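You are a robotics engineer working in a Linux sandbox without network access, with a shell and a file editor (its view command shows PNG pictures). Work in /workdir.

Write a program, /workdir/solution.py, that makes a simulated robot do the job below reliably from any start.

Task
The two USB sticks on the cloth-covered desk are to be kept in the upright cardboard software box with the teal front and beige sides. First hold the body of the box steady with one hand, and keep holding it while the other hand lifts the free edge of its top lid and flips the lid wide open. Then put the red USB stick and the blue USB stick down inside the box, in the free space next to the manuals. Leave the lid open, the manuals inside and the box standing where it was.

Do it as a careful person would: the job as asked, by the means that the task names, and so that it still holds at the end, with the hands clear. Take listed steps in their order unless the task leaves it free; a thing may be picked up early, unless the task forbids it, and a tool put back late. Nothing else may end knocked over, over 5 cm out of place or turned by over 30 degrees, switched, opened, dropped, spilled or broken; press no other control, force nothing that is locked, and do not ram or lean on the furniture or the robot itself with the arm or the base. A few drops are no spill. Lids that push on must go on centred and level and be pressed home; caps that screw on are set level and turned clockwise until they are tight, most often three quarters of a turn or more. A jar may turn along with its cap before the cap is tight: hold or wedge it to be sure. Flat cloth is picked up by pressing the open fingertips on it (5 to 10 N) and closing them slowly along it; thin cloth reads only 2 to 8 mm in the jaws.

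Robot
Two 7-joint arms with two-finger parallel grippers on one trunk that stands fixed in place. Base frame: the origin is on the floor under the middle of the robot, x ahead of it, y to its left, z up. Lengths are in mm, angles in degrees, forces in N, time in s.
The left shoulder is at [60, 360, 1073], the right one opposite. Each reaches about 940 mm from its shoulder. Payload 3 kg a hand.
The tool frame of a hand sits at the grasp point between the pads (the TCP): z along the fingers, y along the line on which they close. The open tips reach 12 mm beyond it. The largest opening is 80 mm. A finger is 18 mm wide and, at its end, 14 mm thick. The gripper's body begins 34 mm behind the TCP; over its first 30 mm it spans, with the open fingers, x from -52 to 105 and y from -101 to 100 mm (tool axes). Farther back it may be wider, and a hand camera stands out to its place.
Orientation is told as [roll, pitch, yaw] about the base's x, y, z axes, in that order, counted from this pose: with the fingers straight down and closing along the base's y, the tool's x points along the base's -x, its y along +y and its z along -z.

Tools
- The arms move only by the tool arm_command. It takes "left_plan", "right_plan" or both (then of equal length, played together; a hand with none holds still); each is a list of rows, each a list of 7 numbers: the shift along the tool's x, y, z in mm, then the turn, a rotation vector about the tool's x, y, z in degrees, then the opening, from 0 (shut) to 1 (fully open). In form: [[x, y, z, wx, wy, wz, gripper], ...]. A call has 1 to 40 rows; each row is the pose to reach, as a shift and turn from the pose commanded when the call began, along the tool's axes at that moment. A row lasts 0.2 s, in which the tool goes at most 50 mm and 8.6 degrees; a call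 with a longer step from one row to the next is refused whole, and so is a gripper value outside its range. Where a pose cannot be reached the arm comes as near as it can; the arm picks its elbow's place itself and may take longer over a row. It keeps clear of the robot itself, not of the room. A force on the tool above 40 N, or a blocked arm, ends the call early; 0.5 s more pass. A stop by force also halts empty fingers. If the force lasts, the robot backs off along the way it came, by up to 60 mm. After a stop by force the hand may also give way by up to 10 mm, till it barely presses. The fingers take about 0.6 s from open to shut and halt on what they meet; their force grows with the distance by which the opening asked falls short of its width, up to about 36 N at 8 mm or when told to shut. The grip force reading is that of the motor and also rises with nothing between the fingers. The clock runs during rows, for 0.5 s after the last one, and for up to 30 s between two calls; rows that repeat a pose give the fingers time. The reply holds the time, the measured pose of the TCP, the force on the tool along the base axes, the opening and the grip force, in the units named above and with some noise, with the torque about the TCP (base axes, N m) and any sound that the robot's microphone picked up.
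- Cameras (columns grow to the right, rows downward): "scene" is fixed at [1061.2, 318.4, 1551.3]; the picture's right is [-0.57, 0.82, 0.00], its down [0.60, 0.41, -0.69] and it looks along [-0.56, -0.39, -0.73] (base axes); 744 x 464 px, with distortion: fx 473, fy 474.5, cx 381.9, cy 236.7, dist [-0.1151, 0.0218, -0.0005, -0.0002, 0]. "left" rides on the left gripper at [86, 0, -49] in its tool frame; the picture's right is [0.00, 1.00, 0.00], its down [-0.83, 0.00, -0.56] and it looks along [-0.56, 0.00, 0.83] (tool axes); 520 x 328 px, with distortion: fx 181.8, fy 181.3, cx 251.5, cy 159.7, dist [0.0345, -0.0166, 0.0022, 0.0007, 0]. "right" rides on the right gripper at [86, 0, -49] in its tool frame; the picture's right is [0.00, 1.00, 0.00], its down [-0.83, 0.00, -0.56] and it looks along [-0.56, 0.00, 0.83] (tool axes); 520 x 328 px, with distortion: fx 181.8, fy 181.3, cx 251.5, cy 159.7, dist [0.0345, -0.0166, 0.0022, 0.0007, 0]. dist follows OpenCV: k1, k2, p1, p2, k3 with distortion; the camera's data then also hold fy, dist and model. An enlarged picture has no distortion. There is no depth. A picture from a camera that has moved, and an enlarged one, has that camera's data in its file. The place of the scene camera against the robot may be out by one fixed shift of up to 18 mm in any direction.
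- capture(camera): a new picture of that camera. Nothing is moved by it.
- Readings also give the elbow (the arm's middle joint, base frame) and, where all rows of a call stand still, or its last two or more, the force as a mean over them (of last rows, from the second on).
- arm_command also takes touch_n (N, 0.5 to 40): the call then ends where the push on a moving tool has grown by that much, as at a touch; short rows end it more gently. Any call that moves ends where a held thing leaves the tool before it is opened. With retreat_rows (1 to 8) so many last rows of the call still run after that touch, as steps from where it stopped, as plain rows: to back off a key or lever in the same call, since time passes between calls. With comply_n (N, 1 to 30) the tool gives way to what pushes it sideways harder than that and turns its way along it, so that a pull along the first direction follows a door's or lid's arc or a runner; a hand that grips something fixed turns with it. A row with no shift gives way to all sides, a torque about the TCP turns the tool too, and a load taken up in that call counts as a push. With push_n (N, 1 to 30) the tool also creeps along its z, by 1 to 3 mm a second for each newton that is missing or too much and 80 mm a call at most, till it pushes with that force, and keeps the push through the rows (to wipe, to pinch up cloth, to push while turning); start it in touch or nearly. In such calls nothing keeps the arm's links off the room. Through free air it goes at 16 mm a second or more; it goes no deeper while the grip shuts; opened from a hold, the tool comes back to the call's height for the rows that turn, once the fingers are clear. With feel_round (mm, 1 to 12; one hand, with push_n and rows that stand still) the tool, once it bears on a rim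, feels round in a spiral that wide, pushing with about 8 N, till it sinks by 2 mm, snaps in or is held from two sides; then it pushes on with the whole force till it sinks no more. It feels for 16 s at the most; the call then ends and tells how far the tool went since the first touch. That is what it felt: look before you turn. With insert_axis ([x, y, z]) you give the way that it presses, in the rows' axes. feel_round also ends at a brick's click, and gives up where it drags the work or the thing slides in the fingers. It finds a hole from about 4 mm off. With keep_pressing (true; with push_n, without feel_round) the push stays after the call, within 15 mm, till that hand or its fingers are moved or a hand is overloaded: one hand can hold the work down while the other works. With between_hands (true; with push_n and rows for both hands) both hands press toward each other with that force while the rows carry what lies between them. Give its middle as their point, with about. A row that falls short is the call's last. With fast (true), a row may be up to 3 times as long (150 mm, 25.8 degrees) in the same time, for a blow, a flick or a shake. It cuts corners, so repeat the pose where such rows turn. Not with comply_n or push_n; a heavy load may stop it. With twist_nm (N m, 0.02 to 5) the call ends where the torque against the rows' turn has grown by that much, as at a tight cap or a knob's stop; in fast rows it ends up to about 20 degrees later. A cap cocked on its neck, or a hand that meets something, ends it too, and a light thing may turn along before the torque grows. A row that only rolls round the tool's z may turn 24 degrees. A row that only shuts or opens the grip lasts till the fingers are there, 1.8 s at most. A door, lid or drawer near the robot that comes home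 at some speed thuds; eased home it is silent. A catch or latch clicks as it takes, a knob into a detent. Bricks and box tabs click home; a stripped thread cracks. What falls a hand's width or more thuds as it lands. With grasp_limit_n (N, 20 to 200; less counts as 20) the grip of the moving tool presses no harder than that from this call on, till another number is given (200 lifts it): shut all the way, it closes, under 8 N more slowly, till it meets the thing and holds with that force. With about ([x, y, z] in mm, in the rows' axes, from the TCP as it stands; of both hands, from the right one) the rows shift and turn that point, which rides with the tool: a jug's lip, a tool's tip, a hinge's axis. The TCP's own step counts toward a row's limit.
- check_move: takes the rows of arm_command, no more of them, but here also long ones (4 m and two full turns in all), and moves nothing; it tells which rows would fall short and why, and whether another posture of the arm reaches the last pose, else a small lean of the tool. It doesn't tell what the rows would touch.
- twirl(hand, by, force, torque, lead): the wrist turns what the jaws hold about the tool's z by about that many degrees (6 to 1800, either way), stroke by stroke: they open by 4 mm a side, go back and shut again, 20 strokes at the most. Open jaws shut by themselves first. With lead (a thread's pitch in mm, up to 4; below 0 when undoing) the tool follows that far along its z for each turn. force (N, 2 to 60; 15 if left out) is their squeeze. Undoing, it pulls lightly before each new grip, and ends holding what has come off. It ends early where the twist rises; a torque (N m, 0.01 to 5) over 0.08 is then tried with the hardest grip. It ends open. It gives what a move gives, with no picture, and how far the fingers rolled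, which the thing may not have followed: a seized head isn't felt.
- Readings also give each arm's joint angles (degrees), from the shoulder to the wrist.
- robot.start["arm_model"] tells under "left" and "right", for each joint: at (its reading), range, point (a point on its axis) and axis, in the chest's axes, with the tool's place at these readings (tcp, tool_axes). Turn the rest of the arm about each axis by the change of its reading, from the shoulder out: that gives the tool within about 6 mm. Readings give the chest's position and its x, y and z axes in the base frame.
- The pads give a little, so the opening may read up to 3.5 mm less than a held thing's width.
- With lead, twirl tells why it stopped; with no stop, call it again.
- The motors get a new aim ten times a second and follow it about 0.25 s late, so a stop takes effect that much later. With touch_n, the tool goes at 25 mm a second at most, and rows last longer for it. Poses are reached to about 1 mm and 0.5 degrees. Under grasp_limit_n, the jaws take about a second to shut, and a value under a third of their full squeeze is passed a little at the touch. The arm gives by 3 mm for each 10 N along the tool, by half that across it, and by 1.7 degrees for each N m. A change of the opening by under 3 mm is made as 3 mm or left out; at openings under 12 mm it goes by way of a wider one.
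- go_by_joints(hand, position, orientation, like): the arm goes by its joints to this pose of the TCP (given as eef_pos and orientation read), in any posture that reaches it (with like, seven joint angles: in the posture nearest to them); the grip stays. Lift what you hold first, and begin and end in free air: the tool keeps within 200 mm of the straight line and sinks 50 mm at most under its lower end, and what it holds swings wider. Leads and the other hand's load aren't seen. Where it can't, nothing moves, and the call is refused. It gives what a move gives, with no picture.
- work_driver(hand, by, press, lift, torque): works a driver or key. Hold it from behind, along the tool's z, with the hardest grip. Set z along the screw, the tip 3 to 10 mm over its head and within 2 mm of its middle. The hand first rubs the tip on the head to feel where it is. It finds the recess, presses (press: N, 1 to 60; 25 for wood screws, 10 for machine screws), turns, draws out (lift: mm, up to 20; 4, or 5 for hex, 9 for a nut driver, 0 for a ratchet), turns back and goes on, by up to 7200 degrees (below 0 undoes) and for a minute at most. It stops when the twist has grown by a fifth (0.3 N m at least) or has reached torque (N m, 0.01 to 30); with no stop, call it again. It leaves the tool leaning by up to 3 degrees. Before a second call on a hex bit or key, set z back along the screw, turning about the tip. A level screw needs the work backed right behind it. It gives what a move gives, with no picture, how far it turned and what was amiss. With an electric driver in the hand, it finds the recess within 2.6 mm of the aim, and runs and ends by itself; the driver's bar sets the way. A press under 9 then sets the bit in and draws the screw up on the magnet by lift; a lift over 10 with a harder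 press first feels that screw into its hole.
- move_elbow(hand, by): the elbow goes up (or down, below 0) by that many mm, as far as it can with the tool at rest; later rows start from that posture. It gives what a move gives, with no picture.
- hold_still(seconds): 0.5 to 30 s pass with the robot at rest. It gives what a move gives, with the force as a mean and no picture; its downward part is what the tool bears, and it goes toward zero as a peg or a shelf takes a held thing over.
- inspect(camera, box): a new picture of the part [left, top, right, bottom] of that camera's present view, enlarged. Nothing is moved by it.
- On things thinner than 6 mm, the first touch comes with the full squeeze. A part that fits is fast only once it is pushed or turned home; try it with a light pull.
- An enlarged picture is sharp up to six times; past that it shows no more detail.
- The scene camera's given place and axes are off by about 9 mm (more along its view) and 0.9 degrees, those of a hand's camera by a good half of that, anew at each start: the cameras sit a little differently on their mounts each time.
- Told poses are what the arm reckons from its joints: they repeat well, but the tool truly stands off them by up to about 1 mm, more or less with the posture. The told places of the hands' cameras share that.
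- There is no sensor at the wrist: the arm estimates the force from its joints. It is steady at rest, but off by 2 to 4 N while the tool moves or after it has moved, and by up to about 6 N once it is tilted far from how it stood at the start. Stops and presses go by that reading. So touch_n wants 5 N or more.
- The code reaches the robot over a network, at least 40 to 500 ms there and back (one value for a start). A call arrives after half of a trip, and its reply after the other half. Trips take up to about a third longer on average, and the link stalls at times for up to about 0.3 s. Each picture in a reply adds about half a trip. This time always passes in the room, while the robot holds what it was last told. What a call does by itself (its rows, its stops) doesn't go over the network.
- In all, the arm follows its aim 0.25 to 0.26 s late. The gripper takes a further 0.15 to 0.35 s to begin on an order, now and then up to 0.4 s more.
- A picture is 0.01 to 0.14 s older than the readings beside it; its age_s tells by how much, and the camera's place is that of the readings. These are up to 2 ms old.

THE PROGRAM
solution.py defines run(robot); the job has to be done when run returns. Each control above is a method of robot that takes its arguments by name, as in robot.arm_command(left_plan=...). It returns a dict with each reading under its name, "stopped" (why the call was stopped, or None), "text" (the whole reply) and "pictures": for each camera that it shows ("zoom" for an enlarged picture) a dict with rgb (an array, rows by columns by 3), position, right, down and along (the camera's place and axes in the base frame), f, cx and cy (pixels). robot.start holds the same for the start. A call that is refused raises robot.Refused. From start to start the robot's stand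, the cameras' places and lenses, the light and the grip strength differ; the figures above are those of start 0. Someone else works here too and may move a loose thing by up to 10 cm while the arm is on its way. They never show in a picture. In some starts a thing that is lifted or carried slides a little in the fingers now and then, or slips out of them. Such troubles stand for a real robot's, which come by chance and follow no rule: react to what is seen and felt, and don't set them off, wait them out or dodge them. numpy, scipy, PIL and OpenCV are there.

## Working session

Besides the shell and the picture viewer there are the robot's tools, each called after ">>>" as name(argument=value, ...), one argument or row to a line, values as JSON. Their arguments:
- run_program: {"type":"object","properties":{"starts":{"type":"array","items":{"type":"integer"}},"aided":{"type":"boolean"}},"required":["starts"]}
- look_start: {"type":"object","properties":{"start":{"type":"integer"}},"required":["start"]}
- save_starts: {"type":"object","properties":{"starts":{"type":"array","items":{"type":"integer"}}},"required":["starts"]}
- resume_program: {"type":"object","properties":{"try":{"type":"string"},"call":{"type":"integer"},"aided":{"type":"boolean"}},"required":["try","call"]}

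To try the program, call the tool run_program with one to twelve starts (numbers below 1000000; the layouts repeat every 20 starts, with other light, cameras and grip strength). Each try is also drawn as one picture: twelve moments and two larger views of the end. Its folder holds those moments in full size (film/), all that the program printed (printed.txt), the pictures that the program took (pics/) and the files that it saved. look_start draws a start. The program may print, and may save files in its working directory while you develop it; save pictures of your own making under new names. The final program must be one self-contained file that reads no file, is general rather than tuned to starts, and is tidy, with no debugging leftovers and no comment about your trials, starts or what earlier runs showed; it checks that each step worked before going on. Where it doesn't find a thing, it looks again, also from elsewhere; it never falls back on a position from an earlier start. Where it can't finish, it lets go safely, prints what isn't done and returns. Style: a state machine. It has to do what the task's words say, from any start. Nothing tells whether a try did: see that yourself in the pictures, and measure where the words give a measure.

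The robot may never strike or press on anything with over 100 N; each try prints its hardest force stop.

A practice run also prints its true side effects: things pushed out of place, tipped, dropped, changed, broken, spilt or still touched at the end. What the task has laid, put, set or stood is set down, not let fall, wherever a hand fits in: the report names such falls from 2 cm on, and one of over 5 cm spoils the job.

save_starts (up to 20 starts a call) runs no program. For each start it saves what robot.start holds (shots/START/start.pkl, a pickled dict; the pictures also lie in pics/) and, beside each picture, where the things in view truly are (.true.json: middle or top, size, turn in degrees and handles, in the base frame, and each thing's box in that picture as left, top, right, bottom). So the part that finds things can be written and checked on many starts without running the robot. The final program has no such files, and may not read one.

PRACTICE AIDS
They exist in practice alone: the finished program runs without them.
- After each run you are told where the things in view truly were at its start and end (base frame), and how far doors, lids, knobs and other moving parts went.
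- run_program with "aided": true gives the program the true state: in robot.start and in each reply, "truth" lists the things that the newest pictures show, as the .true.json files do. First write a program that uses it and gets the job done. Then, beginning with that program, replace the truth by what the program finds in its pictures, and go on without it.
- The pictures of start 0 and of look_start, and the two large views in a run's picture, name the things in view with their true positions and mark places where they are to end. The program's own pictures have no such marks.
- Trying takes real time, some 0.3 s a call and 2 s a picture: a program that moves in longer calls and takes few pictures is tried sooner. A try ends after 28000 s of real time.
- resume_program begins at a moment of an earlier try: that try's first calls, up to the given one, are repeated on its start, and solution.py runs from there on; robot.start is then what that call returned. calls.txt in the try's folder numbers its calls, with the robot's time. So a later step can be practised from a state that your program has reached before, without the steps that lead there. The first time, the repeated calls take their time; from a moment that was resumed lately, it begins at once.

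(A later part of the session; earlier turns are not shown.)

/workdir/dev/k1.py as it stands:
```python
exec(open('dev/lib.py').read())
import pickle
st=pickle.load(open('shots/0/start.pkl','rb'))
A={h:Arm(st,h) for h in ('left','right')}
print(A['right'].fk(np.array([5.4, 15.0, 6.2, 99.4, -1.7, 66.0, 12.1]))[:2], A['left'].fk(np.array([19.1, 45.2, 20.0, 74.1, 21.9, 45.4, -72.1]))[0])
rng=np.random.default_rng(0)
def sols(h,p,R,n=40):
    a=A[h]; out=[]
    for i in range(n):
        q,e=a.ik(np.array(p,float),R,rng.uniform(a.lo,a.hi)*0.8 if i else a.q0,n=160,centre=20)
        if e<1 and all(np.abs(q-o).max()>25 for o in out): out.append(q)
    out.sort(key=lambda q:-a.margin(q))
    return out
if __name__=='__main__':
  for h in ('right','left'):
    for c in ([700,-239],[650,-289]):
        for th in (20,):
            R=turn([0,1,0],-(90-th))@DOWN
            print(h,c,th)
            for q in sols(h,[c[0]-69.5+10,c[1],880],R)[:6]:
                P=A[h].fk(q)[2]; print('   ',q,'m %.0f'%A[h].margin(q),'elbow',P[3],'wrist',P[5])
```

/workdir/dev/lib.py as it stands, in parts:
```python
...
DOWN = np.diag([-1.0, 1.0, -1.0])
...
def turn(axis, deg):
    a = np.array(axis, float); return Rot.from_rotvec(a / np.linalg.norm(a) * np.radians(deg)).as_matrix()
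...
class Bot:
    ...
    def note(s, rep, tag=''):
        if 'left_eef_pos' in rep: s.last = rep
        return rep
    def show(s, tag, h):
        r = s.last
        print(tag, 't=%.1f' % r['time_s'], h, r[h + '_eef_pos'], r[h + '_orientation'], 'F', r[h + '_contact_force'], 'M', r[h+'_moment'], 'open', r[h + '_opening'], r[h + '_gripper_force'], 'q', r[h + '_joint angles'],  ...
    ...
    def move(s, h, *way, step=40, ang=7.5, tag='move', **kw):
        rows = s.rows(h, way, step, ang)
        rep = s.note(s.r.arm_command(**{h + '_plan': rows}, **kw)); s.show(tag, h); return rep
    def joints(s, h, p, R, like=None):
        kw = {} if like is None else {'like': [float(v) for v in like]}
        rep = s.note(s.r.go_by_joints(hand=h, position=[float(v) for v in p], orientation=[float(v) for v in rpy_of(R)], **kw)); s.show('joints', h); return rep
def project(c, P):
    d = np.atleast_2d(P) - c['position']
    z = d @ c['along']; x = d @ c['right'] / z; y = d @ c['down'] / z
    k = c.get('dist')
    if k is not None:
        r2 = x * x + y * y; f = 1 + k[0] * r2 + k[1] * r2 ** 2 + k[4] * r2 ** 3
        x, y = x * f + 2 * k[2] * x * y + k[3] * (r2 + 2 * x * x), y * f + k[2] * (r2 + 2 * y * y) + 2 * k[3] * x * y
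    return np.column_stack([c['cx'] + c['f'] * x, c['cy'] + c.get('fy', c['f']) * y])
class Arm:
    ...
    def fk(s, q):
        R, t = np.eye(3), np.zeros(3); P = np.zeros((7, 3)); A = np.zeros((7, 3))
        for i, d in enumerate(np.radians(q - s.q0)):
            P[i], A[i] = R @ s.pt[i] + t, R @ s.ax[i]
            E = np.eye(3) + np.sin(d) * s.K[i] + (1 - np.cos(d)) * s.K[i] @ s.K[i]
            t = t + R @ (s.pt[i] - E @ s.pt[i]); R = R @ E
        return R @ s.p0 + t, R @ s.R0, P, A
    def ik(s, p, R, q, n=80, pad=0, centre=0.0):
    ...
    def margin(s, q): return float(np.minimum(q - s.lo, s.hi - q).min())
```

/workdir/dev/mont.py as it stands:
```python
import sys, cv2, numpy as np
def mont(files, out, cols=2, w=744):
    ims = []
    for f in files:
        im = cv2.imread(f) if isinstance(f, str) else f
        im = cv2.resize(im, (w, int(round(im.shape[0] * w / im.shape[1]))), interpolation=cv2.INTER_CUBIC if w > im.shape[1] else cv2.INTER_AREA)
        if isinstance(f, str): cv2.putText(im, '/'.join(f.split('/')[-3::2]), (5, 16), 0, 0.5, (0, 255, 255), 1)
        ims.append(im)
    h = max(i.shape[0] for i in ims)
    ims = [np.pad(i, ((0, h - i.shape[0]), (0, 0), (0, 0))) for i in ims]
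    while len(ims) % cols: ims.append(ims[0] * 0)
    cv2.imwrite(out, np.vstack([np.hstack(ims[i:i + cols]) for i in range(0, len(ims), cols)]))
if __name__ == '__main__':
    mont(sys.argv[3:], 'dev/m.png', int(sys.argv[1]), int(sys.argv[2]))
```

```bash
cd /workdir; cat > dev/k2.py <<'EOF'
exec(open('dev/k1.py').read().split("if __name__")[0])
for h in ('right','left'):
  for flip in (0,180):
    for th in (0,10,20,30,45):
        for c in ([700,-239],[650,-289]):
            R=turn([0,1,0],-(90-th))@DOWN@turn([0,0,1],flip)
            S=sols(h,[c[0]-69.5+10,c[1],880],R,n=16)
            for q in S[:2]:
                P=A[h].fk(q)[2]; print(h,'flip',flip,'th',th,c,q,'m %.0f'%A[h].margin(q),'elbow',P[3],'wrist',P[5])
EOF
time python3 dev/k2.py
```

```text
(array([ 680.1, -239.5, 1066.9]), array([[-1.,  0., -0.],
       [ 0.,  1., -0.],
       [ 0., -0., -1.]])) [ 699.7 -129.   985.9]
right flip 0 th 0 [700, -239] [ -88.   -70.3  115.3  132.8 -143.3   47.1 -135.7] m 21 elbow [ 123.6  -48.1 1146.6] wrist [ 433.5 -177.6  943.1]
right flip 0 th 0 [700, -239] [  88.8   64.   -62.5  133.7 -144.2   50.8 -141. ] m 20 elbow [ 139.1  -60.7 1177.4] wrist [ 433.5 -183.7  948.5]
right flip 0 th 0 [650, -289] [  79.5   45.   -55.7  147.1 -151.2   68.1 -150.8] m 13 elbow [ 173.4 -120.3 1264. ] wrist [ 383.5 -246.1  956.9]
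right flip 0 th 0 [650, -289] [  93.5  -92.7 -117.8  146.3  148.6   64.   104.1] m 6 elbow [ 152.  -668.7 1020. ] wrist [ 383.5 -374.4  901.5]
right flip 0 th 10 [700, -239] [  85.    53.7  -62.7  133.1 -156.    43.6 -143.9] m 8 elbow [ 156.9  -90.3 1230. ] wrist [ 449.  -187.2  986. ]
right flip 0 th 10 [650, -289] [-87.3  91.9  66.1 147.5 164.   61.5  97.1] m 0 elbow [ 149.8 -670.8 1029.5] wrist [ 388.6 -376.3  926.8]
right flip 0 th 30 [700, -239] [ -68.3   74.2   74.7  136.6 -157.    59.2   99. ] m 7 elbow [ 248.5 -618.5 1138.4] wrist [ 468.2 -325.9  995.5]
right flip 0 th 30 [700, -239] [ 111.2  -76.  -105.   136.7 -157.4   59.9   97.5] m 7 elbow [ 246.7 -622.  1128.8] wrist [ 467.  -326.3  993.5]
right flip 0 th 30 [650, -289] [ -82.3   75.6   74.9  146.5 -161.2   57.1   96. ] m 3 elbow [ 180.2 -658.  1131.1] wrist [ 415.9 -376.5  991.5]
right flip 0 th 30 [650, -289] [  97.4  -76.4 -105.2  146.5 -161.3   57.4   95.3] m 3 elbow [ 179.  -659.2 1126.8] wrist [ 415.3 -376.6  990.6]
right flip 0 th 45 [700, -239] [-89.5 -64.7 109.8 127.2 128.8  27.4 -67.4] m 34 elbow [ 134.9  -61.5 1182.8] wrist [ 470.3 -157.8 1002.5]
right flip 0 th 45 [700, -239] [ 87.1  57.9 -66.8 125.8 130.   22.2 -74.2] m 34 elbow [ 150.1  -79.  1213.4] wrist [ 477.2 -154.4 1009.4]
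right flip 0 th 45 [650, -289] [ -79.7   68.1   78.2  142.8 -136.1   52.    87.5] m 28 elbow [ 192.7 -640.2 1175.6] wrist [ 441.5 -376.9 1023.7]
right flip 0 th 45 [650, -289] [ 92.7  57.2 -72.3 137.7 136.3  28.9 -82.3] m 28 elbow [ 125.1  -77.4 1223.5] wrist [ 435.8 -201.8 1018. ]
right flip 180 th 0 [700, -239] [  84.7   57.1  -59.4  134.6 -145.5   54.9   33.1] m 18 elbow [ 157.2  -79.5 1209.5] wrist [ 433.5 -190.9  953.6]
right flip 180 th 0 [700, -239] [-67.3  81.8  64.6 138.4 158.9  73.6 -66.1] m 5 elbow [ 251.4 -624.3 1083.4] wrist [ 433.5 -319.4  915.6]
right flip 180 th 0 [650, -289] [ -86.4  -66.   116.9  144.7 -145.3   56.3   46.7] m 19 elbow [ 114.1  -52.1 1168. ] wrist [ 383.5 -225.   940.3]
right flip 180 th 0 [650, -289] [  90.2   59.7  -61.7  145.5 -146.7   60.    41.5] m 17 elbow [ 131.6  -67.1 1199. ] wrist [ 383.5 -230.7  945.8]
right flip 180 th 10 [700, -239] [ -93.9  -55.4  116.5  132.8 -156.    42.9   37.9] m 8 elbow [ 152.8  -84.6 1222.3] wrist [ 448.7 -184.9  984.2]
right flip 180 th 10 [700, -239] [  59.4   30.4  -40.7  135.7 -158.    54.1   10.8] m 6 elbow [ 215.2 -203.1 1314. ] wrist [ 451.7 -222.5 1001. ]
right flip 180 th 10 [650, -289] [  68.6   28.9  -51.6  147.  -162.6   59.5   17.4] m 1 elbow [ 192.1 -199.2 1324.9] wrist [ 401.2 -262.7  998.6]
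right flip 180 th 20 [700, -239] [  -3.9   21.1   17.7  134.3 -160.7   47.   -15.1] m 3 elbow [ 248.4 -347.8 1339.6] wrist [ 475.  -261.9 1030.6]
right flip 180 th 20 [700, -239] [ -30.8   27.5   43.1  135.2 -161.4   50.8  -26.7] m 3 elbow [ 259.9 -413.4 1325.8] wrist [ 472.9 -278.5 1024.6]
right flip 180 th 30 [700, -239] [ -48.2   36.8   58.8  132.6 -152.3   42.8  -46.7] m 12 elbow [ 261.4 -479.9 1300.4] wrist [ 491.4 -303.  1035.7]
right flip 180 th 30 [700, -239] [ 119.1  -54.8 -110.2  134.7 -153.4   51.3  -64.2] m 11 elbow [ 260.9 -562.5 1232. ] wrist [ 480.3 -318.2 1016.6]
right flip 180 th 30 [650, -289] [ 106.   -51.4 -107.1  144.5 -158.9   48.9  -61.4] m 5 elbow [ 207.6 -590.2 1251.5] wrist [ 432.3 -366.2 1019.9]
right flip 180 th 30 [650, -289] [ -69.1   41.4   70.2  143.5 -159.    45.3  -51.3] m 5 elbow [ 214.3 -547.  1291.9] wrist [ 438.7 -357.7 1031.1]
right flip 180 th 45 [700, -239] [ -40.9   31.5   49.9  126.7 -129.1   25.3  -62.3] m 35 elbow [ 260.2 -450.3 1314.8] wrist [ 523.  -316.9 1055.2]
right flip 180 th 45 [700, -239] [ 117.5  -57.6 -107.4  131.2 -130.5   46.2  -84. ] m 34 elbow [ 259.  -571.9 1221.8] wrist [ 500.6 -326.5 1032.8]
right flip 180 th 45 [650, -289] [ 104.7  -53.6 -104.8  140.9 -134.6   42.3  -81.9] m 29 elbow [ 204.7 -597.8 1243.8] wrist [ 452.8 -376.1 1035.1]
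right flip 180 th 45 [650, -289] [ -70.5   43.    71.3  139.2 -134.9   35.   -73.2] m 29 elbow [ 211.9 -555.4 1286.1] wrist [ 462.1 -373.2 1044.3]
left flip 0 th 0 [700, -239] [  20.9   80.    55.8   74.1 -160.4   86.7  119. ] m 0 elbow [ 334.   182.7 1082.5] wrist [ 433.6 -162.   922.6]
left flip 0 th 0 [650, -289] [ 98.1  98.5 -79.2  68.1 -18.4  31.3 115.9] m 0 elbow [  96.3   41.5 1011. ] wrist [ 383.6 -209.7  918.2]
left flip 0 th 0 [650, -289] [  30.9   80.3   52.9   67.7 -154.8   88.7  119. ] m 0 elbow [ 300.5  139.2 1077.6] wrist [ 383.6 -212.   922.6]
left flip 0 th 10 [700, -239] [-84.2 -97.8 100.5  76.5   0.6  17.9  98.1] m 1 elbow [ 108.8   42.4 1015.3] wrist [ 438.8 -151.8  928. ]
left flip 0 th 10 [700, -239] [  22.6   73.2   51.    74.5 -144.4   78.7  119. ] m 0 elbow [ 328.6  179.  1114.8] wrist [ 444.1 -162.   957.9]
left flip 0 th 10 [650, -289] [ 97.9  93.7 -75.6  70.8  -8.4  26.6 103.1] m 5 elbow [  95.7   38.1 1032. ] wrist [ 390.2 -203.2  935.5]
left flip 0 th 10 [650, -289] [-81.6 -95.6 102.5  70.9  -3.7  26.4 100.6] m 3 elbow [  93.8   39.  1024.3] wrist [ 389.5 -202.4  931.8]
left flip 0 th 20 [700, -239] [ 93.2  87.5 -70.4  76.9   1.1  16.9  87.7] m 11 elbow [ 119.9   39.4 1059.1] wrist [ 444.8 -151.   947.3]
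left flip 0 th 20 [700, -239] [-86.  -90.2 107.4  76.8   8.9  17.1  82.9] m 9 elbow [ 116.2   39.4 1047.4] wrist [ 442.3 -151.6  940.4]
left flip 0 th 20 [650, -289] [ 95.7  86.  -68.4  71.6  -4.5  25.2  92.5] m 13 elbow [ 104.9   36.7 1064.8] wrist [ 397.3 -201.   954.3]
left flip 0 th 20 [650, -289] [-83.  -89.8 107.8  71.6   5.3  25.2  87.1] m 9 elbow [  99.3   36.8 1049.2] wrist [ 394.5 -201.1  946.5]
left flip 0 th 30 [700, -239] [ 89.4  79.3 -62.1  76.    5.5  18.9  75.1] m 20 elbow [ 136.    43.1 1093.8] wrist [ 449.9 -153.9  963.7]
left flip 0 th 30 [700, -239] [-88.6 -83.6 113.7  75.5  17.9  19.8  67.7] m 15 elbow [ 127.7   40.6 1075.4] wrist [ 444.6 -157.5  954.5]
left flip 0 th 30 [650, -289] [ 92.3  79.3 -61.2  70.9   0.9  26.4  80.9] m 20 elbow [ 119.4   39.5 1092.8] wrist [ 404.3 -202.1  971.3]
left flip 0 th 30 [650, -289] [-85.3 -84.5 112.9  70.5  14.8  27.1  73.5] m 15 elbow [ 109.4   37.3 1071.6] wrist [ 398.7 -204.6  961.7]
left flip 0 th 45 [700, -239] [ 79.   67.1 -45.4  72.1   1.7  26.6  64.5] m 32 elbow [ 177.5   63.4 1142.8] wrist [ 467.3 -159.5  999.5]
left flip 0 th 45 [700, -239] [-92.4 -79.2 117.3  70.2  35.4  30.9  47.4] m 20 elbow [ 146.3   45.9 1095.4] wrist [ 452.  -174.2  984.1]
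left flip 0 th 45 [650, -289] [ 82.5  68.8 -45.2  66.9  -0.2  32.9  69.9] m 30 elbow [ 158.9   54.7 1133.4] wrist [ 422.7 -206.3 1004.9]
left flip 0 th 45 [650, -289] [-89.2 -80.5 116.2  65.4  31.6  36.5  55.1] m 18 elbow [ 129.5   41.4 1089.3] wrist [ 408.5 -216.8  990.6]
left flip 180 th 0 [700, -239] [ 71.7  66.4 -26.6  68.9 -95.4  52.8 -38.8] m 33 elbow [ 195.2   68.7 1132. ] wrist [ 433.6 -183.9  948.6]
left flip 180 th 0 [700, -239] [-91.6 -81.3 120.4  70.2 -62.   34.7 -42.6] m 18 elbow [ 139.9   43.5 1079.9] wrist [ 433.6 -179.5  944.8]
left flip 180 th 0 [650, -289] [ 73.3  68.4 -21.3  63.4 -92.6  58.7 -44.5] m 31 elbow [ 181.2   60.1 1117.8] wrist [ 383.6 -227.4  942.8]
left flip 180 th 0 [650, -289] [-88.6 -82.8 121.5  65.2 -54.1  40.4 -49.9] m 16 elbow [ 122.3   39.5 1069.8] wrist [ 383.6 -221.8  936.7]
left flip 180 th 10 [700, -239] [ 68.   62.2 -22.3  70.4 -91.1  46.1 -45.9] m 37 elbow [ 207.2   79.7 1153.1] wrist [ 447.3 -175.8  976.2]
left flip 180 th 10 [700, -239] [-91.7 -78.7 119.6  73.  -49.8  25.9 -54.5] m 20 elbow [ 141.    44.5 1095. ] wrist [ 445.6 -167.4  966.3]
left flip 180 th 10 [650, -289] [ 69.9  64.2 -17.1  65.4 -88.1  52.7 -50.7] m 35 elbow [ 192.    68.9 1139.6] wrist [ 396.4 -221.   970.8]
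left flip 180 th 20 [700, -239] [ 62.1  58.8 -15.2  70.8 -85.8  41.8 -55.6] m 40 elbow [ 224.9   94.9 1168.6] wrist [ 463.1 -166.5  997.5]
left flip 180 th 20 [700, -239] [-148.8  -63.2 -145.6   72.3 -120.2   64.3  -60.5] m 15 elbow [ 303.3  158.1 1154.8] wrist [ 460.9 -162.5  991.5]
left flip 180 th 20 [650, -289] [ 64.9  61.1 -10.9  66.1 -82.9  48.5 -58.9] m 38 elbow [ 207.8   80.6 1155.1] wrist [ 411.6 -213.7  993.5]
left flip 180 th 20 [650, -289] [-88.2 -78.7 120.2  70.6 -24.4  27.1 -77. ] m 20 elbow [ 121.    40.  1094.5] wrist [ 402.8 -203.3  969.3]
left flip 180 th 30 [700, -239] [ 55.1  56.9  -6.4  70.3 -78.8  39.9 -67.2] m 42 elbow [ 244.7  111.7 1177.3] wrist [ 478.3 -157.9 1013. ]
left flip 180 th 30 [700, -239] [ 81.6  68.8 -49.2  74.7 -28.4  21.3 -85.1] m 30 elbow [ 167.4   58.4 1137.2] wrist [ 465.1 -151.4  990. ]
left flip 180 th 30 [650, -289] [ 59.1  59.3  -3.5  65.7 -76.2  46.3 -68.7] m 40 elbow [ 225.3   93.3 1163.6] wrist [ 427.2 -207.1 1011.1]
left flip 180 th 30 [650, -289] [-88.7 -77.7 120.8  70.8  -3.6  26.4 -96.7] m 21 elbow [ 123.5   40.8 1099.2] wrist [ 406.2 -201.7  974.6]
left flip 180 th 45 [700, -239] [ 45.8  56.8   5.9  67.5 -64.4  41.1 -86.5] m 42 elbow [ 269.3  132.1 1177.4] wrist [ 497.9 -151.2 1030.1]
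left flip 180 th 45 [700, -239] [ 63.7  58.4 -22.2  70.2 -35.4  31.  -96.5] m 41 elbow [ 224.6   96.5 1173.5] wrist [ 487.1 -151.7 1019.2]
left flip 180 th 45 [650, -289] [ 51.5  59.3   6.6  62.8 -62.7  46.6 -85.4] m 40 elbow [ 247.5  108.6 1163.8] wrist [ 449.1 -201.4 1031.3]
left flip 180 th 45 [650, -289] [  77.2   64.7  -36.1   66.5  -14.7   33.7 -103. ] m 34 elbow [ 176.7   64.3 1147.8] wrist [ 430.1 -203.4 1012.3]
real	0m15.094s
user	0m15.011s
sys	0m0.077s
```

```bash
cd /workdir; cat >> dev/lib.py <<'EOF'
def truth(rep, name):
    return [t for t in rep.get('truth', []) if t['name'] == name]
def zoom(robot, cam, P, half, c=None):
    c = c or robot.capture(camera=cam)['pictures'][cam]
    u = project(c, P)[0]; H, W = c['rgb'].shape[:2]; hh = half * H / W
    u = np.clip(u, [half, hh], [W - half, H - hh])
    return robot.inspect(camera=cam, box=[int(u[0] - half), int(u[1] - hh), int(u[0] + half), int(u[1] + hh)])
EOF
cat > dev/e2.py <<'EOF'
def run(robot):
    b = Bot(robot); A = {h: Arm(robot.start, h) for h in ('left', 'right')}
    c = np.array(truth(robot.start, 'software box')[0]['centre']); top = c + [0, 0, 68.5]
    sc = robot.start['pictures']['scene']
    # right: close look at the edge from the front (camera at +y side)
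    R = turn([0, 0, 1], -90) @ DOWN
    b.move('right', (top + [0, 0, 150], DOWN))
    b.move('right', (top + [0, 0, 100], R))
    b.move('right', (top + [-40, -10, 16], R))
    zoom(robot, 'right', top + [-65, 29, 0], 43)
    zoom(robot, 'right', top + [-20, 29, 0], 43)
    b.move('right', (top + [0, 0, 150], R))
    b.move('right', (top + [30, -150, 230], DOWN))
    H = turn([0, 1, 0], -90) @ DOWN @ turn([0, 0, 1], 180)
    hold = np.array([c[0] - 69.5 + 20, c[1], 864])
    q, e = A['left'].ik(hold + [-90, 30, 130], H, [72, 66, -27, 69, -95, 53, -39], centre=20)
    print(q, e)
    b.joints('left', hold + [-90, 30, 130], H, q)
    robot.capture(camera='left')
    b.move('left', (hold + [-90, 0, 0], H))
    robot.capture(camera='left')
    zoom(robot, 'scene', hold + [-90, 0, 0], 62, sc)
    b.move('left', (hold, H), step=15)
    b.move('left', (hold, H, 0.0), grasp_limit_n=20)
    b.note(robot.hold_still(seconds=1)); b.show('held', 'left')
    robot.capture(camera='left')
    zoom(robot, 'scene', hold, 120, sc)
    r = robot.capture(camera='scene'); print(truth(r, 'software box'))
EOF
cat dev/lib.py dev/e2.py > solution.py
```

```text
(no output)
```

>>> run_program(
  starts=[0],
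  aided=true,
)

```text
start 0: the program ran to its end; ended at 27 s after 20 calls; force stops 0; side effects: software box is still touched; picture: runs/003_start0/film.png
truly, at the start (base frame, mm): software box middle [700.0, -239.0, 868.0], turned 180.0 degrees; software box lid middle [700.0, -239.0, 937.0], turned to -0.0 degrees (shut 0.0, open 170.0); usb stick middle [865.0, 0.0, 755.0], turned -90.0 degrees; usb stick middle [625.0, 180.0, 755.0], turned -90.0 degrees; handbook cover middle [711.0, -220.0, 799.0], turned to -0.0 degrees (shut 0.0, open 175.0); handbook middle [710.0, -220.0, 787.0], turned -91.0 degrees; left mouse button middle [710.0, 74.0, 774.0], slid to -0.0 (shut 0.0, open 1.0)
truly, at the end (base frame, mm): software box middle [700.0, -238.0, 868.0], turned 180.0 degrees; software box lid middle [700.0, -238.0, 937.0], turned to -0.0 degrees (shut 0.0, open 170.0); usb stick middle [865.0, 0.0, 755.0], turned -90.0 degrees; usb stick middle [625.0, 180.0, 755.0], turned -90.0 degrees; handbook cover middle [711.0, -220.0, 799.0], turned to -0.0 degrees (shut 0.0, open 175.0); handbook middle [710.0, -220.0, 787.0], turned -91.0 degrees; course book cover middle [710.0, -221.0, 775.0], turned to -0.0 degrees (shut 0.0, open 175.0); course book middle [710.0, -221.0, 762.0], turned -91.0 degrees; mouse mat middle [663.0, 32.0, 751.0], turned -90.0 degrees; right mouse button middle [713.0, 44.0, 774.0], slid to -0.0 (shut 0.0, open 1.0); computer mouse middle [677.0, 55.0, 770.0], turned -84.0 degrees; scroll wheel middle [714.0, 59.0, 775.0], turned to -0.0 degrees (shut 0.0, open 360.0); left mouse button middle [710.0, 74.0, 774.0], slid to -0.0 (shut 0.0, open 1.0); headphone plug middle [820.0, -545.0, 793.0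], turned -90.0 degrees; headphone amplifier middle [820.0, -538.0, 768.0], turned -90.0 degrees; lid release key middle [871.0, -518.0, 780.0], slid to -0.0 (shut 0.0, open 2.0)
truly, parts that move: software box lid turns from 0 (shut) to 170 (open) degrees: -0 at the start, -0 to -0 on the way, -0 at the end; handbook cover turns from 0 (shut) to 175 (open) degrees: -0 at the start, -0 to -0 on the way, -0 at the end; left mouse button slides from 0 (shut) to 1 (open) mm: -0 at the start, -0 to -0 on the way, -0 at the end; right mouse button slides from 0 (shut) to 1 (open) mm: -0 at the start, -0 to -0 on the way, -0 at the end; lid release key slides from 0 (shut) to 2 (open) mm: -0 at the start, -0 to -0 on the way, -0 at the end; burn key slides from 0 (shut) to 2 (open) mm: -0 at the start, -0 to -0 on the way, -0 at the end; scroll wheel turns from 0 (shut) to 360 (open) degrees: -0 at the start, -0 to -0 on the way, -0 at the end; course book cover turns from 0 (shut) to 175 (open) degrees: -0 at the start, -0 to -0 on the way, -0 at the end
move t=1.9 right [699.9, -239.0, 1086.6] [0.0, 0.2, 0.0] F [-1.2, -0.6, -2.3] M [-0.06, -0.06, 0.07] open 79.9 0.0 q [5.5, 18.0, 6.0, 92.2, -2.0, 70.2, 11.9]  
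move t=5.3 right [700.4, -239.1, 1036.4] [0.3, -0.1, -90.0] F [0.2, 0.3, -3.9] M [-0.03, 0.01, -0.11] open 79.9 0.0 q [14.5, 19.5, -4.3, 97.6, 1.5, 62.8, 99.8]  
move t=6.7 right [659.8, -249.1, 952.7] [0.0, 0.3, -89.8] F [0.2, -1.2, -3.8] M [0.34, 0.07, -0.01] open 79.9 0.0 q [14.3, 18.2, -4.2, 112.6, 2.2, 49.2, 98.8]  
move t=10.2 right [700.0, -238.3, 1086.1] [-0.1, -0.3, -90.3] F [2.1, 0.4, -3.5] M [0.0, 0.3, 0.0] open 79.9 0.1 q [14.8, 17.8, -4.5, 92.4, 1.1, 69.9, 100.4]  
move t=13.6 right [730.6, -388.6, 1166.1] [0.2, 0.0, 0.3] F [0.9, -0.3, -2.7] M [0.1, 0.12, -0.18] open 79.9 0.1 q [-2.8, 21.4, 0.4, 75.4, 0.1, 83.2, -2.8]  
[ 86.   43.  -32.9  96.  -97.6  54.8 -37.7] 2.8456886176426513e-06
solution.py:103: UserWarning: Gimbal lock detected. Setting third angle to zero since it is not possible to uniquely determine all angles.
  b.joints('left', hold + [-90, 30, 130], H, q)
joints t=16.9 left [560.1, -209.0, 993.8] [66.5, 89.9, -113.5] F [-3.1, 0.1, 1.7] M [-0.41, 0.21, -0.21] open 79.9 0.1 q [85.0, 42.5, -31.5, 96.1, -98.3, 55.5, -37.7]  
move t=18.9 left [561.2, -238.6, 864.4] [113.3, 89.8, -66.5] F [-1.2, -0.4, 2.5] M [-0.26, 0.24, 0.08] open 79.9 0.0 q [80.6, 61.2, -26.3, 81.8, -94.6, 58.6, -33.6]  
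move t=22.0 left [649.7, -239.9, 864.0] [30.3, 90.0, -149.9] F [-2.4, 0.6, 1.9] M [-0.16, 0.15, -0.29] open 79.9 0.1 q [70.3, 69.7, -26.7, 65.1, -94.8, 52.2, -39.0]  
move t=23.5 left [650.9, -239.3, 864.1] [-50.3, 89.6, 129.8] F [-1.1, -0.5, 2.4] M [-0.15, 0.08, -0.35] open 57.8 8.5 q [70.1, 69.7, -26.5, 64.9, -94.5, 52.2, -39.8]  
held t=25.3 left [650.9, -239.2, 864.1] [-50.8, 89.6, 129.3] F [-1.0, -0.1, 1.8] M [-0.14, 0.07, -0.25] open 57.1 17.5 q [70.1, 69.7, -26.5, 64.9, -94.5, 52.2, -39.8]  
[{'name': 'software box', 'centre': [700.0, -238.0, 868.0], 'size': [139.0, 58.0, 137.0], 'yaw': 180.0, 'tilt': 0, 'foot_top_z': [800.0, 937.0]}]
```

```bash
cd /workdir; ls runs/003_start0/pics/*.png; cat runs/003_start0/calls.txt | tr '\n' ';'; python3 dev/mont.py 2 744 $(ls runs/003_start0/pics/*.png | tail -n +4 | grep -v -e 007_right -e scene| head -8)
```

```text
runs/003_start0/pics/000_left.png
runs/003_start0/pics/000_right.png
runs/003_start0/pics/000_scene.png
runs/003_start0/pics/005_right.png
runs/003_start0/pics/006_zoom.png
runs/003_start0/pics/007_right.png
runs/003_start0/pics/008_zoom.png
runs/003_start0/pics/013_left.png
runs/003_start0/pics/016_left.png
runs/003_start0/pics/017_zoom.png
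runs/003_start0/pics/022_left.png
runs/003_start0/pics/023_zoom.png
runs/003_start0/pics/024_scene.png
1 1.9 s arm_command;2 5.3 s arm_command;3 6.7 s arm_command;4 7.0 s capture;5 7.5 s inspect;6 8.0 s capture;7 8.4 s inspect;8 10.2 s arm_command;9 13.6 s arm_command;10 16.9 s go_by_joints;11 17.2 s capture;12 18.9 s arm_command;13 19.2 s capture;14 19.8 s inspect;15 22.0 s arm_command;16 23.5 s arm_command;17 25.3 s hold_still;18 25.6 s capture;19 26.1 s inspect;20 26.5 s capture;
```

View /workdir/dev/m.png

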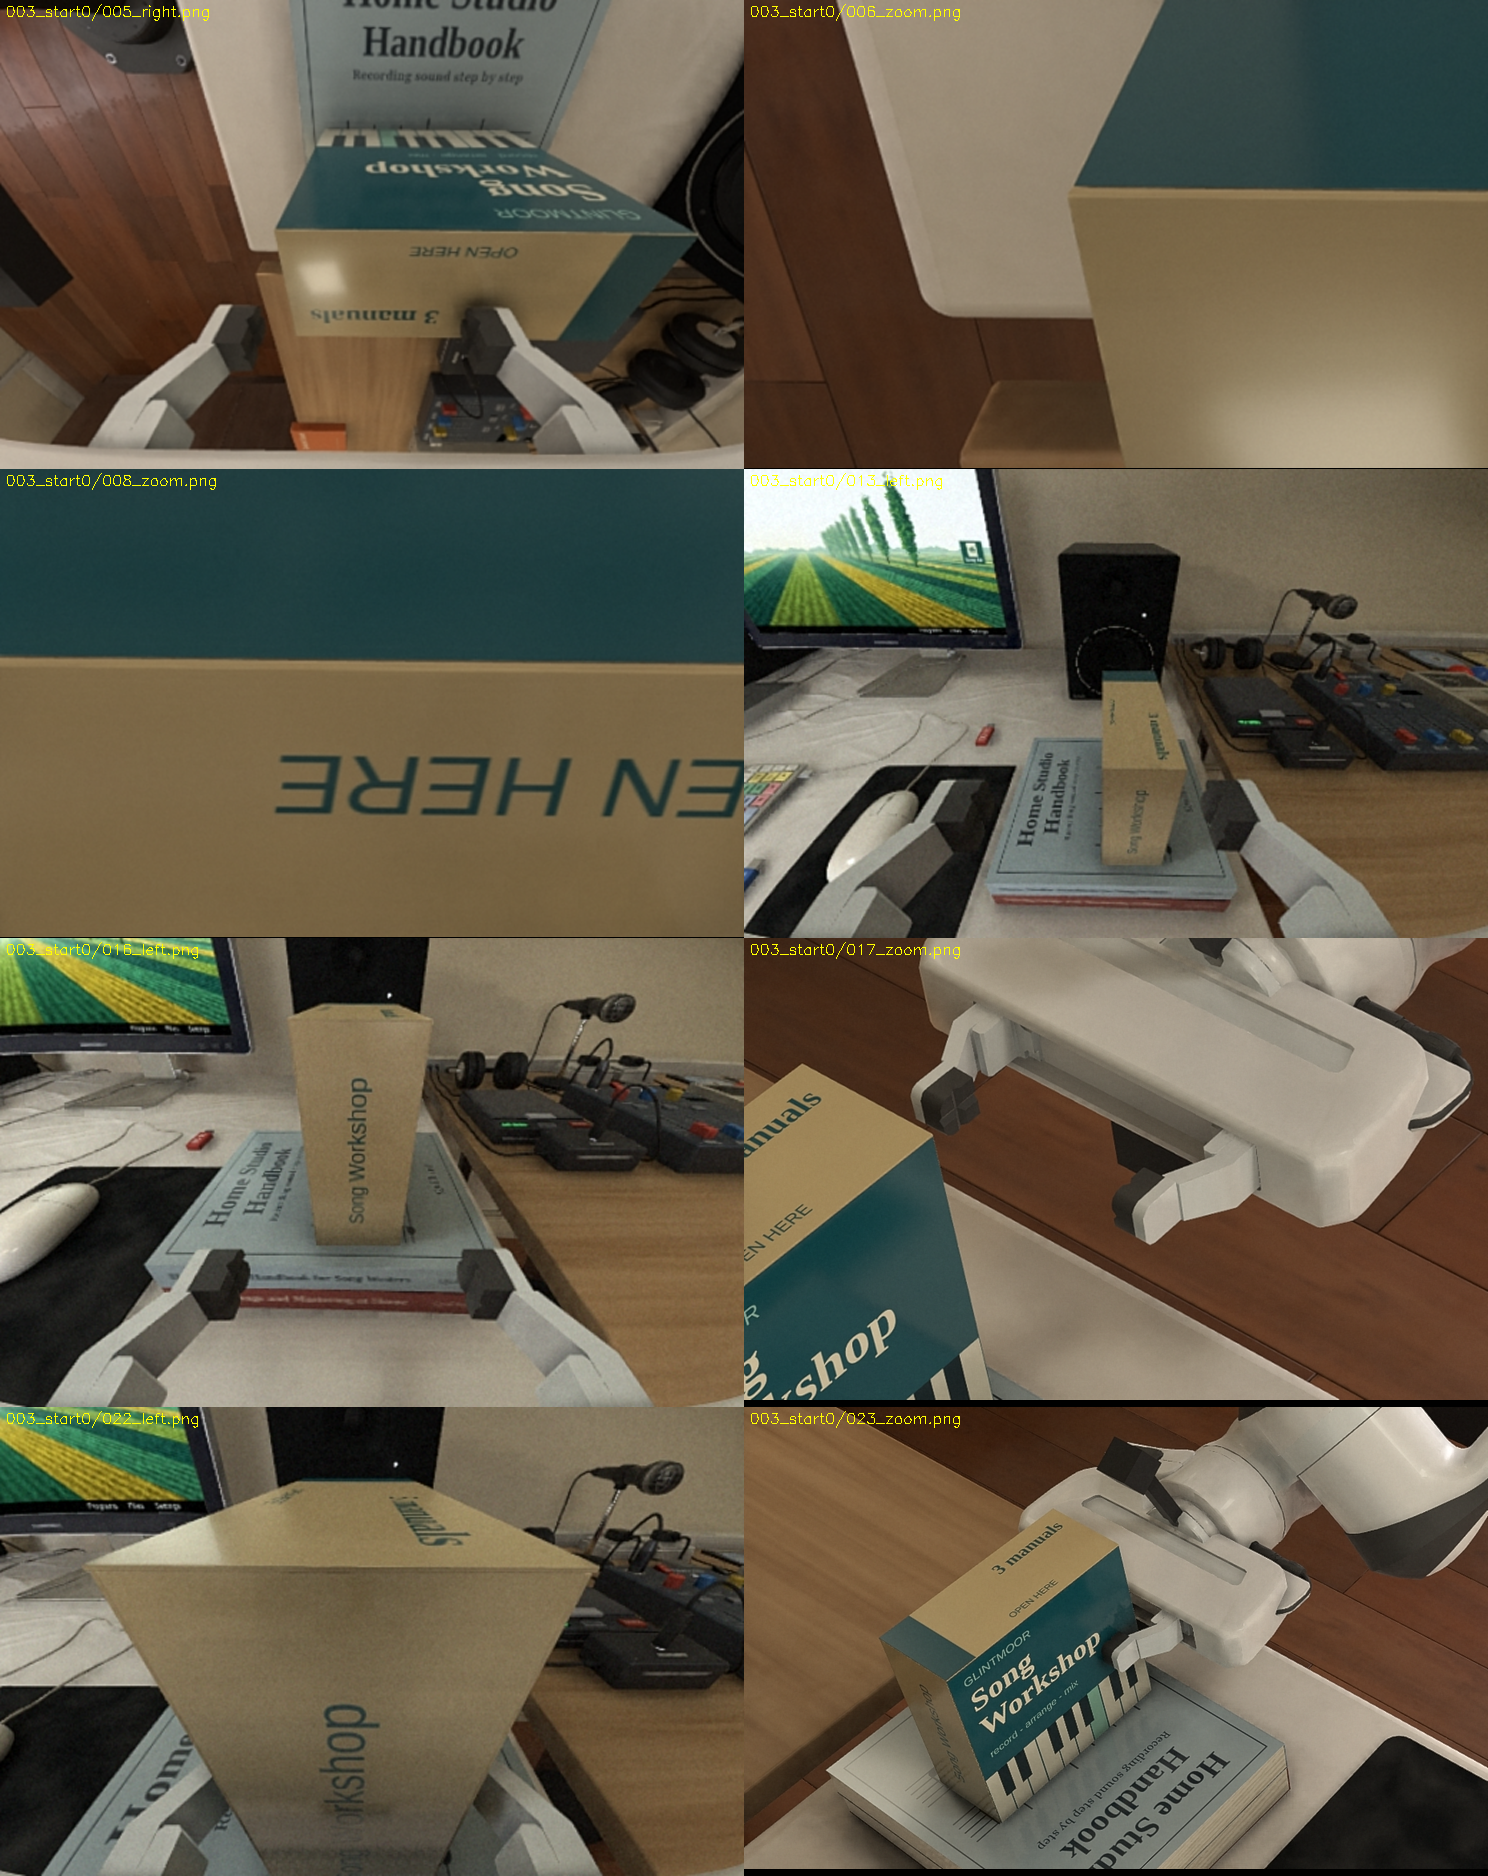

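```bash
cd /workdir; cat > dev/e3.py <<'EOF'
def run(robot):
    b = Bot(robot)
    b.note(robot.hold_still(seconds=0.5))
    b.grip = {'left': 0.0, 'right': 1.0}
    c = np.array([700, -238.5, 868.5]); top = c + [0, 0, 68.5]
    hinge = top + [-5, -29, 0]
    robot.inspect(camera='left', box=[30, 85, 117, 140])
    robot.inspect(camera='left', box=[370, 85, 457, 140])
    al = 5
    R = turn([1, 0, 0], al) @ DOWN @ turn([0, 0, 1], 180)
    print(R)
    b.joints('right', top + [0, -20, 150], R, [5, 18, 6, 92, -2, 70, -168])
    pad = np.array([0, -40, 4.0])
    def at(phi, r): return hinge + r * np.array([0, np.cos(np.radians(phi)), np.sin(np.radians(phi))]) - R @ pad
    b.move('right', (at(0, 64) + [0, 0, 30], R))
    b.move('right', (at(0, 64), R), step=10)
    cam = robot.capture(camera='right')
    for r in (61, 60, 59, 58, 57, 56):
        b.move('right', (at(0, r), R), (at(0, r), R), (at(0, r), R), tag='r=%g' % r); b.show('   ', 'left')
    robot.inspect(camera='left', box=[150, 10, 280, 92])
    for phi in (3, 6, 10, 15, 20, 30, 45):
        rep = b.move('right', (at(phi, 56), R), step=1.5, tag='phi=%g' % phi); b.show('   ', 'left')
        rep = robot.capture(camera='right'); print(truth(rep, 'software box lid'), truth(rep, 'software box'))
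EOF
cat dev/lib.py dev/e3.py > solution.py
```

```text
(no output)
```

>>> resume_program(
  try="003_start0",
  call=20,
  aided=true,
)

```text
start 0: the program ran to its end; ended at 62 s after 28 calls; force stops 0; side effects: software box is still touched; picture: runs/004_start0/film.png
truly, at the start (base frame, mm): software box middle [700.0, -239.0, 868.0], turned 180.0 degrees; software box lid middle [700.0, -239.0, 937.0], turned to -0.0 degrees (shut 0.0, open 170.0); usb stick middle [865.0, 0.0, 755.0], turned -90.0 degrees; usb stick middle [625.0, 180.0, 755.0], turned -90.0 degrees; handbook cover middle [711.0, -220.0, 799.0], turned to -0.0 degrees (shut 0.0, open 175.0); handbook middle [710.0, -220.0, 787.0], turned -91.0 degrees; left mouse button middle [710.0, 74.0, 774.0], slid to -0.0 (shut 0.0, open 1.0)
truly, at the end (base frame, mm): software box middle [700.0, -238.0, 868.0], turned 180.0 degrees; software box lid middle [700.0, -249.0, 960.0], turned to 52.6 degrees (shut 0.0, open 170.0); usb stick middle [865.0, 0.0, 755.0], turned -90.0 degrees; usb stick middle [625.0, 180.0, 755.0], turned -90.0 degrees; manual middle [700.0, -237.0, 867.0], turned 179.0 degrees; manual middle [700.0, -220.0, 867.0], turned 179.0 degrees; handbook cover middle [711.0, -220.0, 799.0], turned to -0.0 degrees (shut 0.0, open 175.0); handbook middle [710.0, -220.0, 787.0], turned -91.0 degrees; course book middle [710.0, -221.0, 762.0], turned -91.0 degrees; mouse mat middle [663.0, 32.0, 751.0], turned -90.0 degrees; right mouse button middle [713.0, 44.0, 774.0], slid to -0.0 (shut 0.0, open 1.0); computer mouse middle [677.0, 55.0, 770.0], turned -84.0 degrees; left mouse button middle [710.0, 74.0, 774.0], slid to -0.0 (shut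 0.0, open 1.0); headphone plug middle [820.0, -545.0, 793.0], turned -90.0 degrees; lid release key middle [871.0, -518.0, 780.0], slid to -0.0 (shut 0.0, open 2.0); headphone amplifier middle [820.0, -538.0, 768.0], turned -90.0 degrees
truly, parts that move: software box lid turns from 0 (shut) to 170 (open) degrees: -0 at the start, -0 to 52.6 on the way, 52.6 at the end; handbook cover turns from 0 (shut) to 175 (open) degrees: -0 at the start, -0 to -0 on the way, -0 at the end; left mouse button slides from 0 (shut) to 1 (open) mm: -0 at the start, -0 to -0 on the way, -0 at the end; right mouse button slides from 0 (shut) to 1 (open) mm: -0 at the start, -0 to -0 on the way, -0 at the end; lid release key slides from 0 (shut) to 2 (open) mm: -0 at the start, -0 to -0 on the way, -0 at the end; burn key slides from 0 (shut) to 2 (open) mm: -0 at the start, -0 to -0 on the way, -0 at the end; burner lid turns from 0 (shut) to 95 (open) degrees: -0 at the start, -0 to -0 on the way, -0 at the end
2, 69.6, -26.7, 65.1, -95.1, 51.7, -39.6]  
[{'name': 'software box lid', 'centre': [700.0, -241.0, 945.0], 'handles': [[700.0, -213.0, 952.0]], 'moves': 'turns', 'axis': [1.0, -0.01, 0.0], 'pivot': [699.0, -269.0, 937.0], 'now': 14.0, 'shut_open': [0.0, 170.0]}] [{'name': 'software box', 'centre': [700.0, -240.0, 868.0], 'size': [139.0, 58.0, 137.0], 'yaw': 179.0, 'tilt': 0, 'foot_top_z': [800.0, 937.0]}]
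phi=20 t=55.5 right [694.9, -255.4, 957.4] [-5.3, 0.0, 179.9] F [2.3, 5.3, -0.5] M [0.43, 0.39, -0.12] open 79.9 0.1 q [-0.5, 23.1, 9.6, 105.0, 1.9, 51.5, -172.7]  
    t=55.5 left [650.4, -240.3, 864.2] [-77.2, 89.3, 102.3] F [0.3, -6.1, 2.3] M [0.17, 0.24, -0.4] open 57.1 18.0 q [70.3, 69.7, -26.7, 65.1, -95.0, 51.9, -39.7]  
[{'name': 'software box lid', 'centre': [699.0, -242.0, 947.0], 'handles': [[700.0, -215.0, 957.0]], 'moves': 'turns', 'axis': [1.0, -0.01, 0.0], 'pivot': [699.0, -269.0, 937.0], 'now': 20.1, 'shut_open': [0.0, 170.0]}] [{'name': 'software box', 'centre': [699.0, -240.0, 868.0], 'size': [139.0, 58.0, 137.0], 'yaw': 179.0, 'tilt': 0, 'foot_top_z': [800.0, 937.0]}]
phi=30 t=58.0 right [695.1, -259.1, 966.4] [-4.8, 0.3, -179.9] F [0.5, 3.5, 1.1] M [0.43, 0.3, -0.09] open 79.9 0.1 q [1.4, 22.1, 7.3, 104.8, 2.6, 52.3, -173.6]  
    t=58.0 left [650.4, -240.1, 864.1] [-74.5, 89.4, 105.0] F [-0.6, -6.0, 2.5] M [0.11, 0.34, -0.38] open 57.1 17.4 q [70.3, 69.7, -26.7, 65.1, -95.0, 51.8, -39.5]  
[{'name': 'software box lid', 'centre': [699.0, -244.0, 952.0], 'handles': [[700.0, -219.0, 966.0]], 'moves': 'turns', 'axis': [1.0, -0.01, 0.0], 'pivot': [699.0, -269.0, 937.0], 'now': 29.4, 'shut_open': [0.0, 170.0]}] [{'name': 'software box', 'centre': [699.0, -240.0, 868.0], 'size': [139.0, 58.0, 137.0], 'yaw': 179.0, 'tilt': 0, 'foot_top_z': [800.0, 937.0]}]
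phi=45 t=61.3 right [695.4, -270.2, 975.0] [-4.6, -0.2, -179.9] F [-0.4, -1.3, -2.5] M [0.28, 0.11, -0.1] open 79.9 0.0 q [0.7, 21.5, 7.0, 104.2, 2.5, 54.1, -174.4]  
    t=61.3 left [650.9, -238.3, 864.1] [-53.5, 89.8, 126.5] F [-1.3, -1.7, 2.0] M [-0.11, 0.3, -0.24] open 57.1 17.8 q [70.3, 69.6, -26.7, 65.2, -94.7, 52.1, -39.2]  
[{'name': 'software box lid', 'centre': [700.0, -249.0, 960.0], 'handles': [[700.0, -231.0, 983.0]], 'moves': 'turns', 'axis': [1.0, 0.0, 0.0], 'pivot': [700.0, -267.0, 937.0], 'now': 52.6, 'shut_open': [0.0, 170.0]}] [{'name': 'software box', 'centre': [700.0, -238.0, 868.0], 'size': [139.0, 58.0, 137.0], 'yaw': 180.0, 'tilt': 0, 'foot_top_z': [800.0, 937.0]}]
```

```bash
cd /workdir; cat > dev/pr.sh <<'EOF'
#!/bin/bash
sed -E -e "s/ q \[[^]]*\]//" -e "s/^\[\{'name': 'software box lid'.*'now': ([-0-9.]*).*'centre': (\[[^]]*\]).*'yaw': ([-0-9.]*).*/      LID \1 box \2 \3/" $1/printed.txt | cut -c1-${2:-200}
EOF
chmod +x dev/pr.sh; dev/pr.sh runs/004_start0; ls runs/004_start0/pics/*.png
```

```text
[[ 1.   0.   0. ]
 [ 0.  -1.   0.1]
 [ 0.  -0.1 -1. ]]
joints t=33.9 right [699.9, -258.5, 1086.7] [-4.9, -0.1, -180.0] F [1.4, -2.3, -2.5] M [0.29, 0.31, -0.02] open 79.9 0.1  
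move t=35.6 right [695.4, -243.1, 967.2] [-5.1, 0.1, 180.0] F [-0.1, -0.8, -3.5] M [0.09, 0.13, -0.08] open 79.9 0.1  
move t=37.0 right [693.9, -244.2, 938.0] [-5.2, 0.1, 179.9] F [-0.3, -0.8, -3.9] M [0.19, 0.09, -0.07] open 79.9 0.0  
r=61 t=38.9 right [696.4, -246.6, 938.2] [-4.9, -0.3, 180.0] F [0.6, -0.9, -4.1] M [0.04, 0.28, -0.04] open 79.9 0.0  
    t=38.9 left [650.8, -239.0, 864.1] [-50.4, 89.6, 129.7] F [-0.7, -0.2, 1.8] M [-0.11, 0.14, -0.25] open 57.1 17.0  
r=60 t=40.3 right [694.3, -247.8, 936.7] [-5.2, 0.1, 180.0] F [0.3, -1.0, -4.3] M [0.08, 0.22, -0.04] open 79.9 0.0  
    t=40.3 left [650.8, -239.0, 864.1] [-50.2, 89.6, 129.9] F [-0.8, -0.3, 1.9] M [-0.12, 0.14, -0.23] open 57.1 17.2  
r=59 t=41.7 right [694.9, -248.5, 937.8] [-4.5, 0.0, 180.0] F [-0.4, 0.8, -3.8] M [-0.11, 0.06, -0.05] open 79.9 0.0  
    t=41.7 left [650.8, -239.0, 864.1] [-50.1, 89.6, 130.0] F [-0.8, -0.2, 1.8] M [-0.11, 0.15, -0.23] open 57.1 16.9  
r=58 t=43.1 right [695.4, -249.3, 937.6] [-5.2, 0.1, 179.9] F [0.0, 1.6, -3.9] M [-0.08, 0.13, -0.02] open 79.9 0.2  
    t=43.1 left [650.8, -239.1, 864.1] [-53.4, 89.6, 126.7] F [-1.1, -0.4, 2.1] M [-0.1, 0.14, -0.22] open 57.1 17.5  
r=57 t=44.5 right [695.0, -250.1, 937.6] [-5.2, 0.1, 179.9] F [0.5, 3.3, -4.0] M [-0.05, 0.17, -0.07] open 79.9 0.0  
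    t=44.5 left [650.7, -239.4, 864.1] [-60.7, 89.5, 119.4] F [-1.1, -2.0, 2.2] M [-0.07, 0.15, -0.22] open 57.1 17.6  
r=56 t=45.9 right [694.8, -251.0, 937.9] [-5.0, -0.3, -179.7] F [0.9, 5.2, -3.7] M [0.02, 0.14, -0.14] open 79.9 0.0  
    t=45.9 left [650.3, -239.9, 864.1] [-67.9, 89.4, 111.8] F [-0.8, -3.9, 2.1] M [0.06, 0.34, -0.35] open 57.1 17.4  
phi=3 t=47.8 right [694.7, -251.2, 940.0] [-5.0, 0.4, 180.0] F [-0.3, 4.9, -2.2] M [-0.02, 0.08, -0.13] open 79.9 0.3  
    t=47.8 left [650.3, -239.9, 864.1] [-64.1, 89.4, 115.6] F [-0.9, -4.5, 1.7] M [0.06, 0.27, -0.37] open 57.1 16.9  
      LID 2.0 box [699.0, -239.0, 868.0] 179.0
phi=6 t=49.6 right [695.3, -251.5, 943.0] [-4.8, -0.1, -179.8] F [-0.4, 4.5, -3.5] M [0.16, 0.17, -0.07] open 79.9 0.1  
    t=49.6 left [650.7, -240.0, 864.2] [-70.6, 89.3, 108.9] F [0.4, -5.1, 1.6] M [0.16, 0.27, -0.46] open 57.1 17.6  
      LID 5.0 box [700.0, -240.0, 868.0] 179.0
phi=10 t=51.6 right [694.9, -252.8, 948.0] [-4.9, -0.1, 179.8] F [-0.4, 4.3, -2.7] M [0.36, 0.24, -0.04] open 79.9 0.4  
    t=51.6 left [650.5, -240.1, 864.2] [-71.2, 89.3, 108.3] F [0.2, -4.9, 1.9] M [0.12, 0.28, -0.46] open 57.1 17.4  
      LID 10.0 box [700.0, -240.0, 868.0] 179.0
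phi=15 t=53.5 right [695.3, -253.5, 951.8] [-5.2, -0.1, -179.9] F [0.0, 5.2, -1.3] M [0.39, 0.24, 0.1] open 79.9 0.8  
    t=53.5 left [650.6, -240.2, 864.2] [-72.7, 89.3, 106.8] F [0.6, -5.5, 2.1] M [0.17, 0.27, -0.46] open 57.1 17.6  
      LID 14.0 box [700.0, -240.0, 868.0] 179.0
phi=20 t=55.5 right [694.9, -255.4, 957.4] [-5.3, 0.0, 179.9] F [2.3, 5.3, -0.5] M [0.43, 0.39, -0.12] open 79.9 0.1  
    t=55.5 left [650.4, -240.3, 864.2] [-77.2, 89.3, 102.3] F [0.3, -6.1, 2.3] M [0.17, 0.24, -0.4] open 57.1 18.0  
      LID 20.1 box [699.0, -240.0, 868.0] 179.0
phi=30 t=58.0 right [695.1, -259.1, 966.4] [-4.8, 0.3, -179.9] F [0.5, 3.5, 1.1] M [0.43, 0.3, -0.09] open 79.9 0.1  
    t=58.0 left [650.4, -240.1, 864.1] [-74.5, 89.4, 105.0] F [-0.6, -6.0, 2.5] M [0.11, 0.34, -0.38] open 57.1 17.4  
      LID 29.4 box [699.0, -240.0, 868.0] 179.0
phi=45 t=61.3 right [695.4, -270.2, 975.0] [-4.6, -0.2, -179.9] F [-0.4, -1.3, -2.5] M [0.28, 0.11, -0.1] open 79.9 0.0  
    t=61.3 left [650.9, -238.3, 864.1] [-53.5, 89.8, 126.5] F [-1.3, -1.7, 2.0] M [-0.11, 0.3, -0.24] open 57.1 17.8  
      LID 52.6 box [700.0, -238.0, 868.0] 180.0
runs/004_start0/pics/025_scene.png
runs/004_start0/pics/027_zoom.png
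runs/004_start0/pics/028_zoom.png
runs/004_start0/pics/033_right.png
runs/004_start0/pics/042_zoom.png
runs/004_start0/pics/044_right.png
runs/004_start0/pics/046_right.png
runs/004_start0/pics/049_right.png
runs/004_start0/pics/051_right.png
runs/004_start0/pics/053_right.png
runs/004_start0/pics/056_right.png
runs/004_start0/pics/058_right.png
```

```bash
cd /workdir; P=runs/004_start0/pics; python3 dev/mont.py 2 640 $P/027_zoom.png $P/028_zoom.png $P/033_right.png $P/042_zoom.png $P/053_right.png $P/058_right.png
```

```text
(no output)
```

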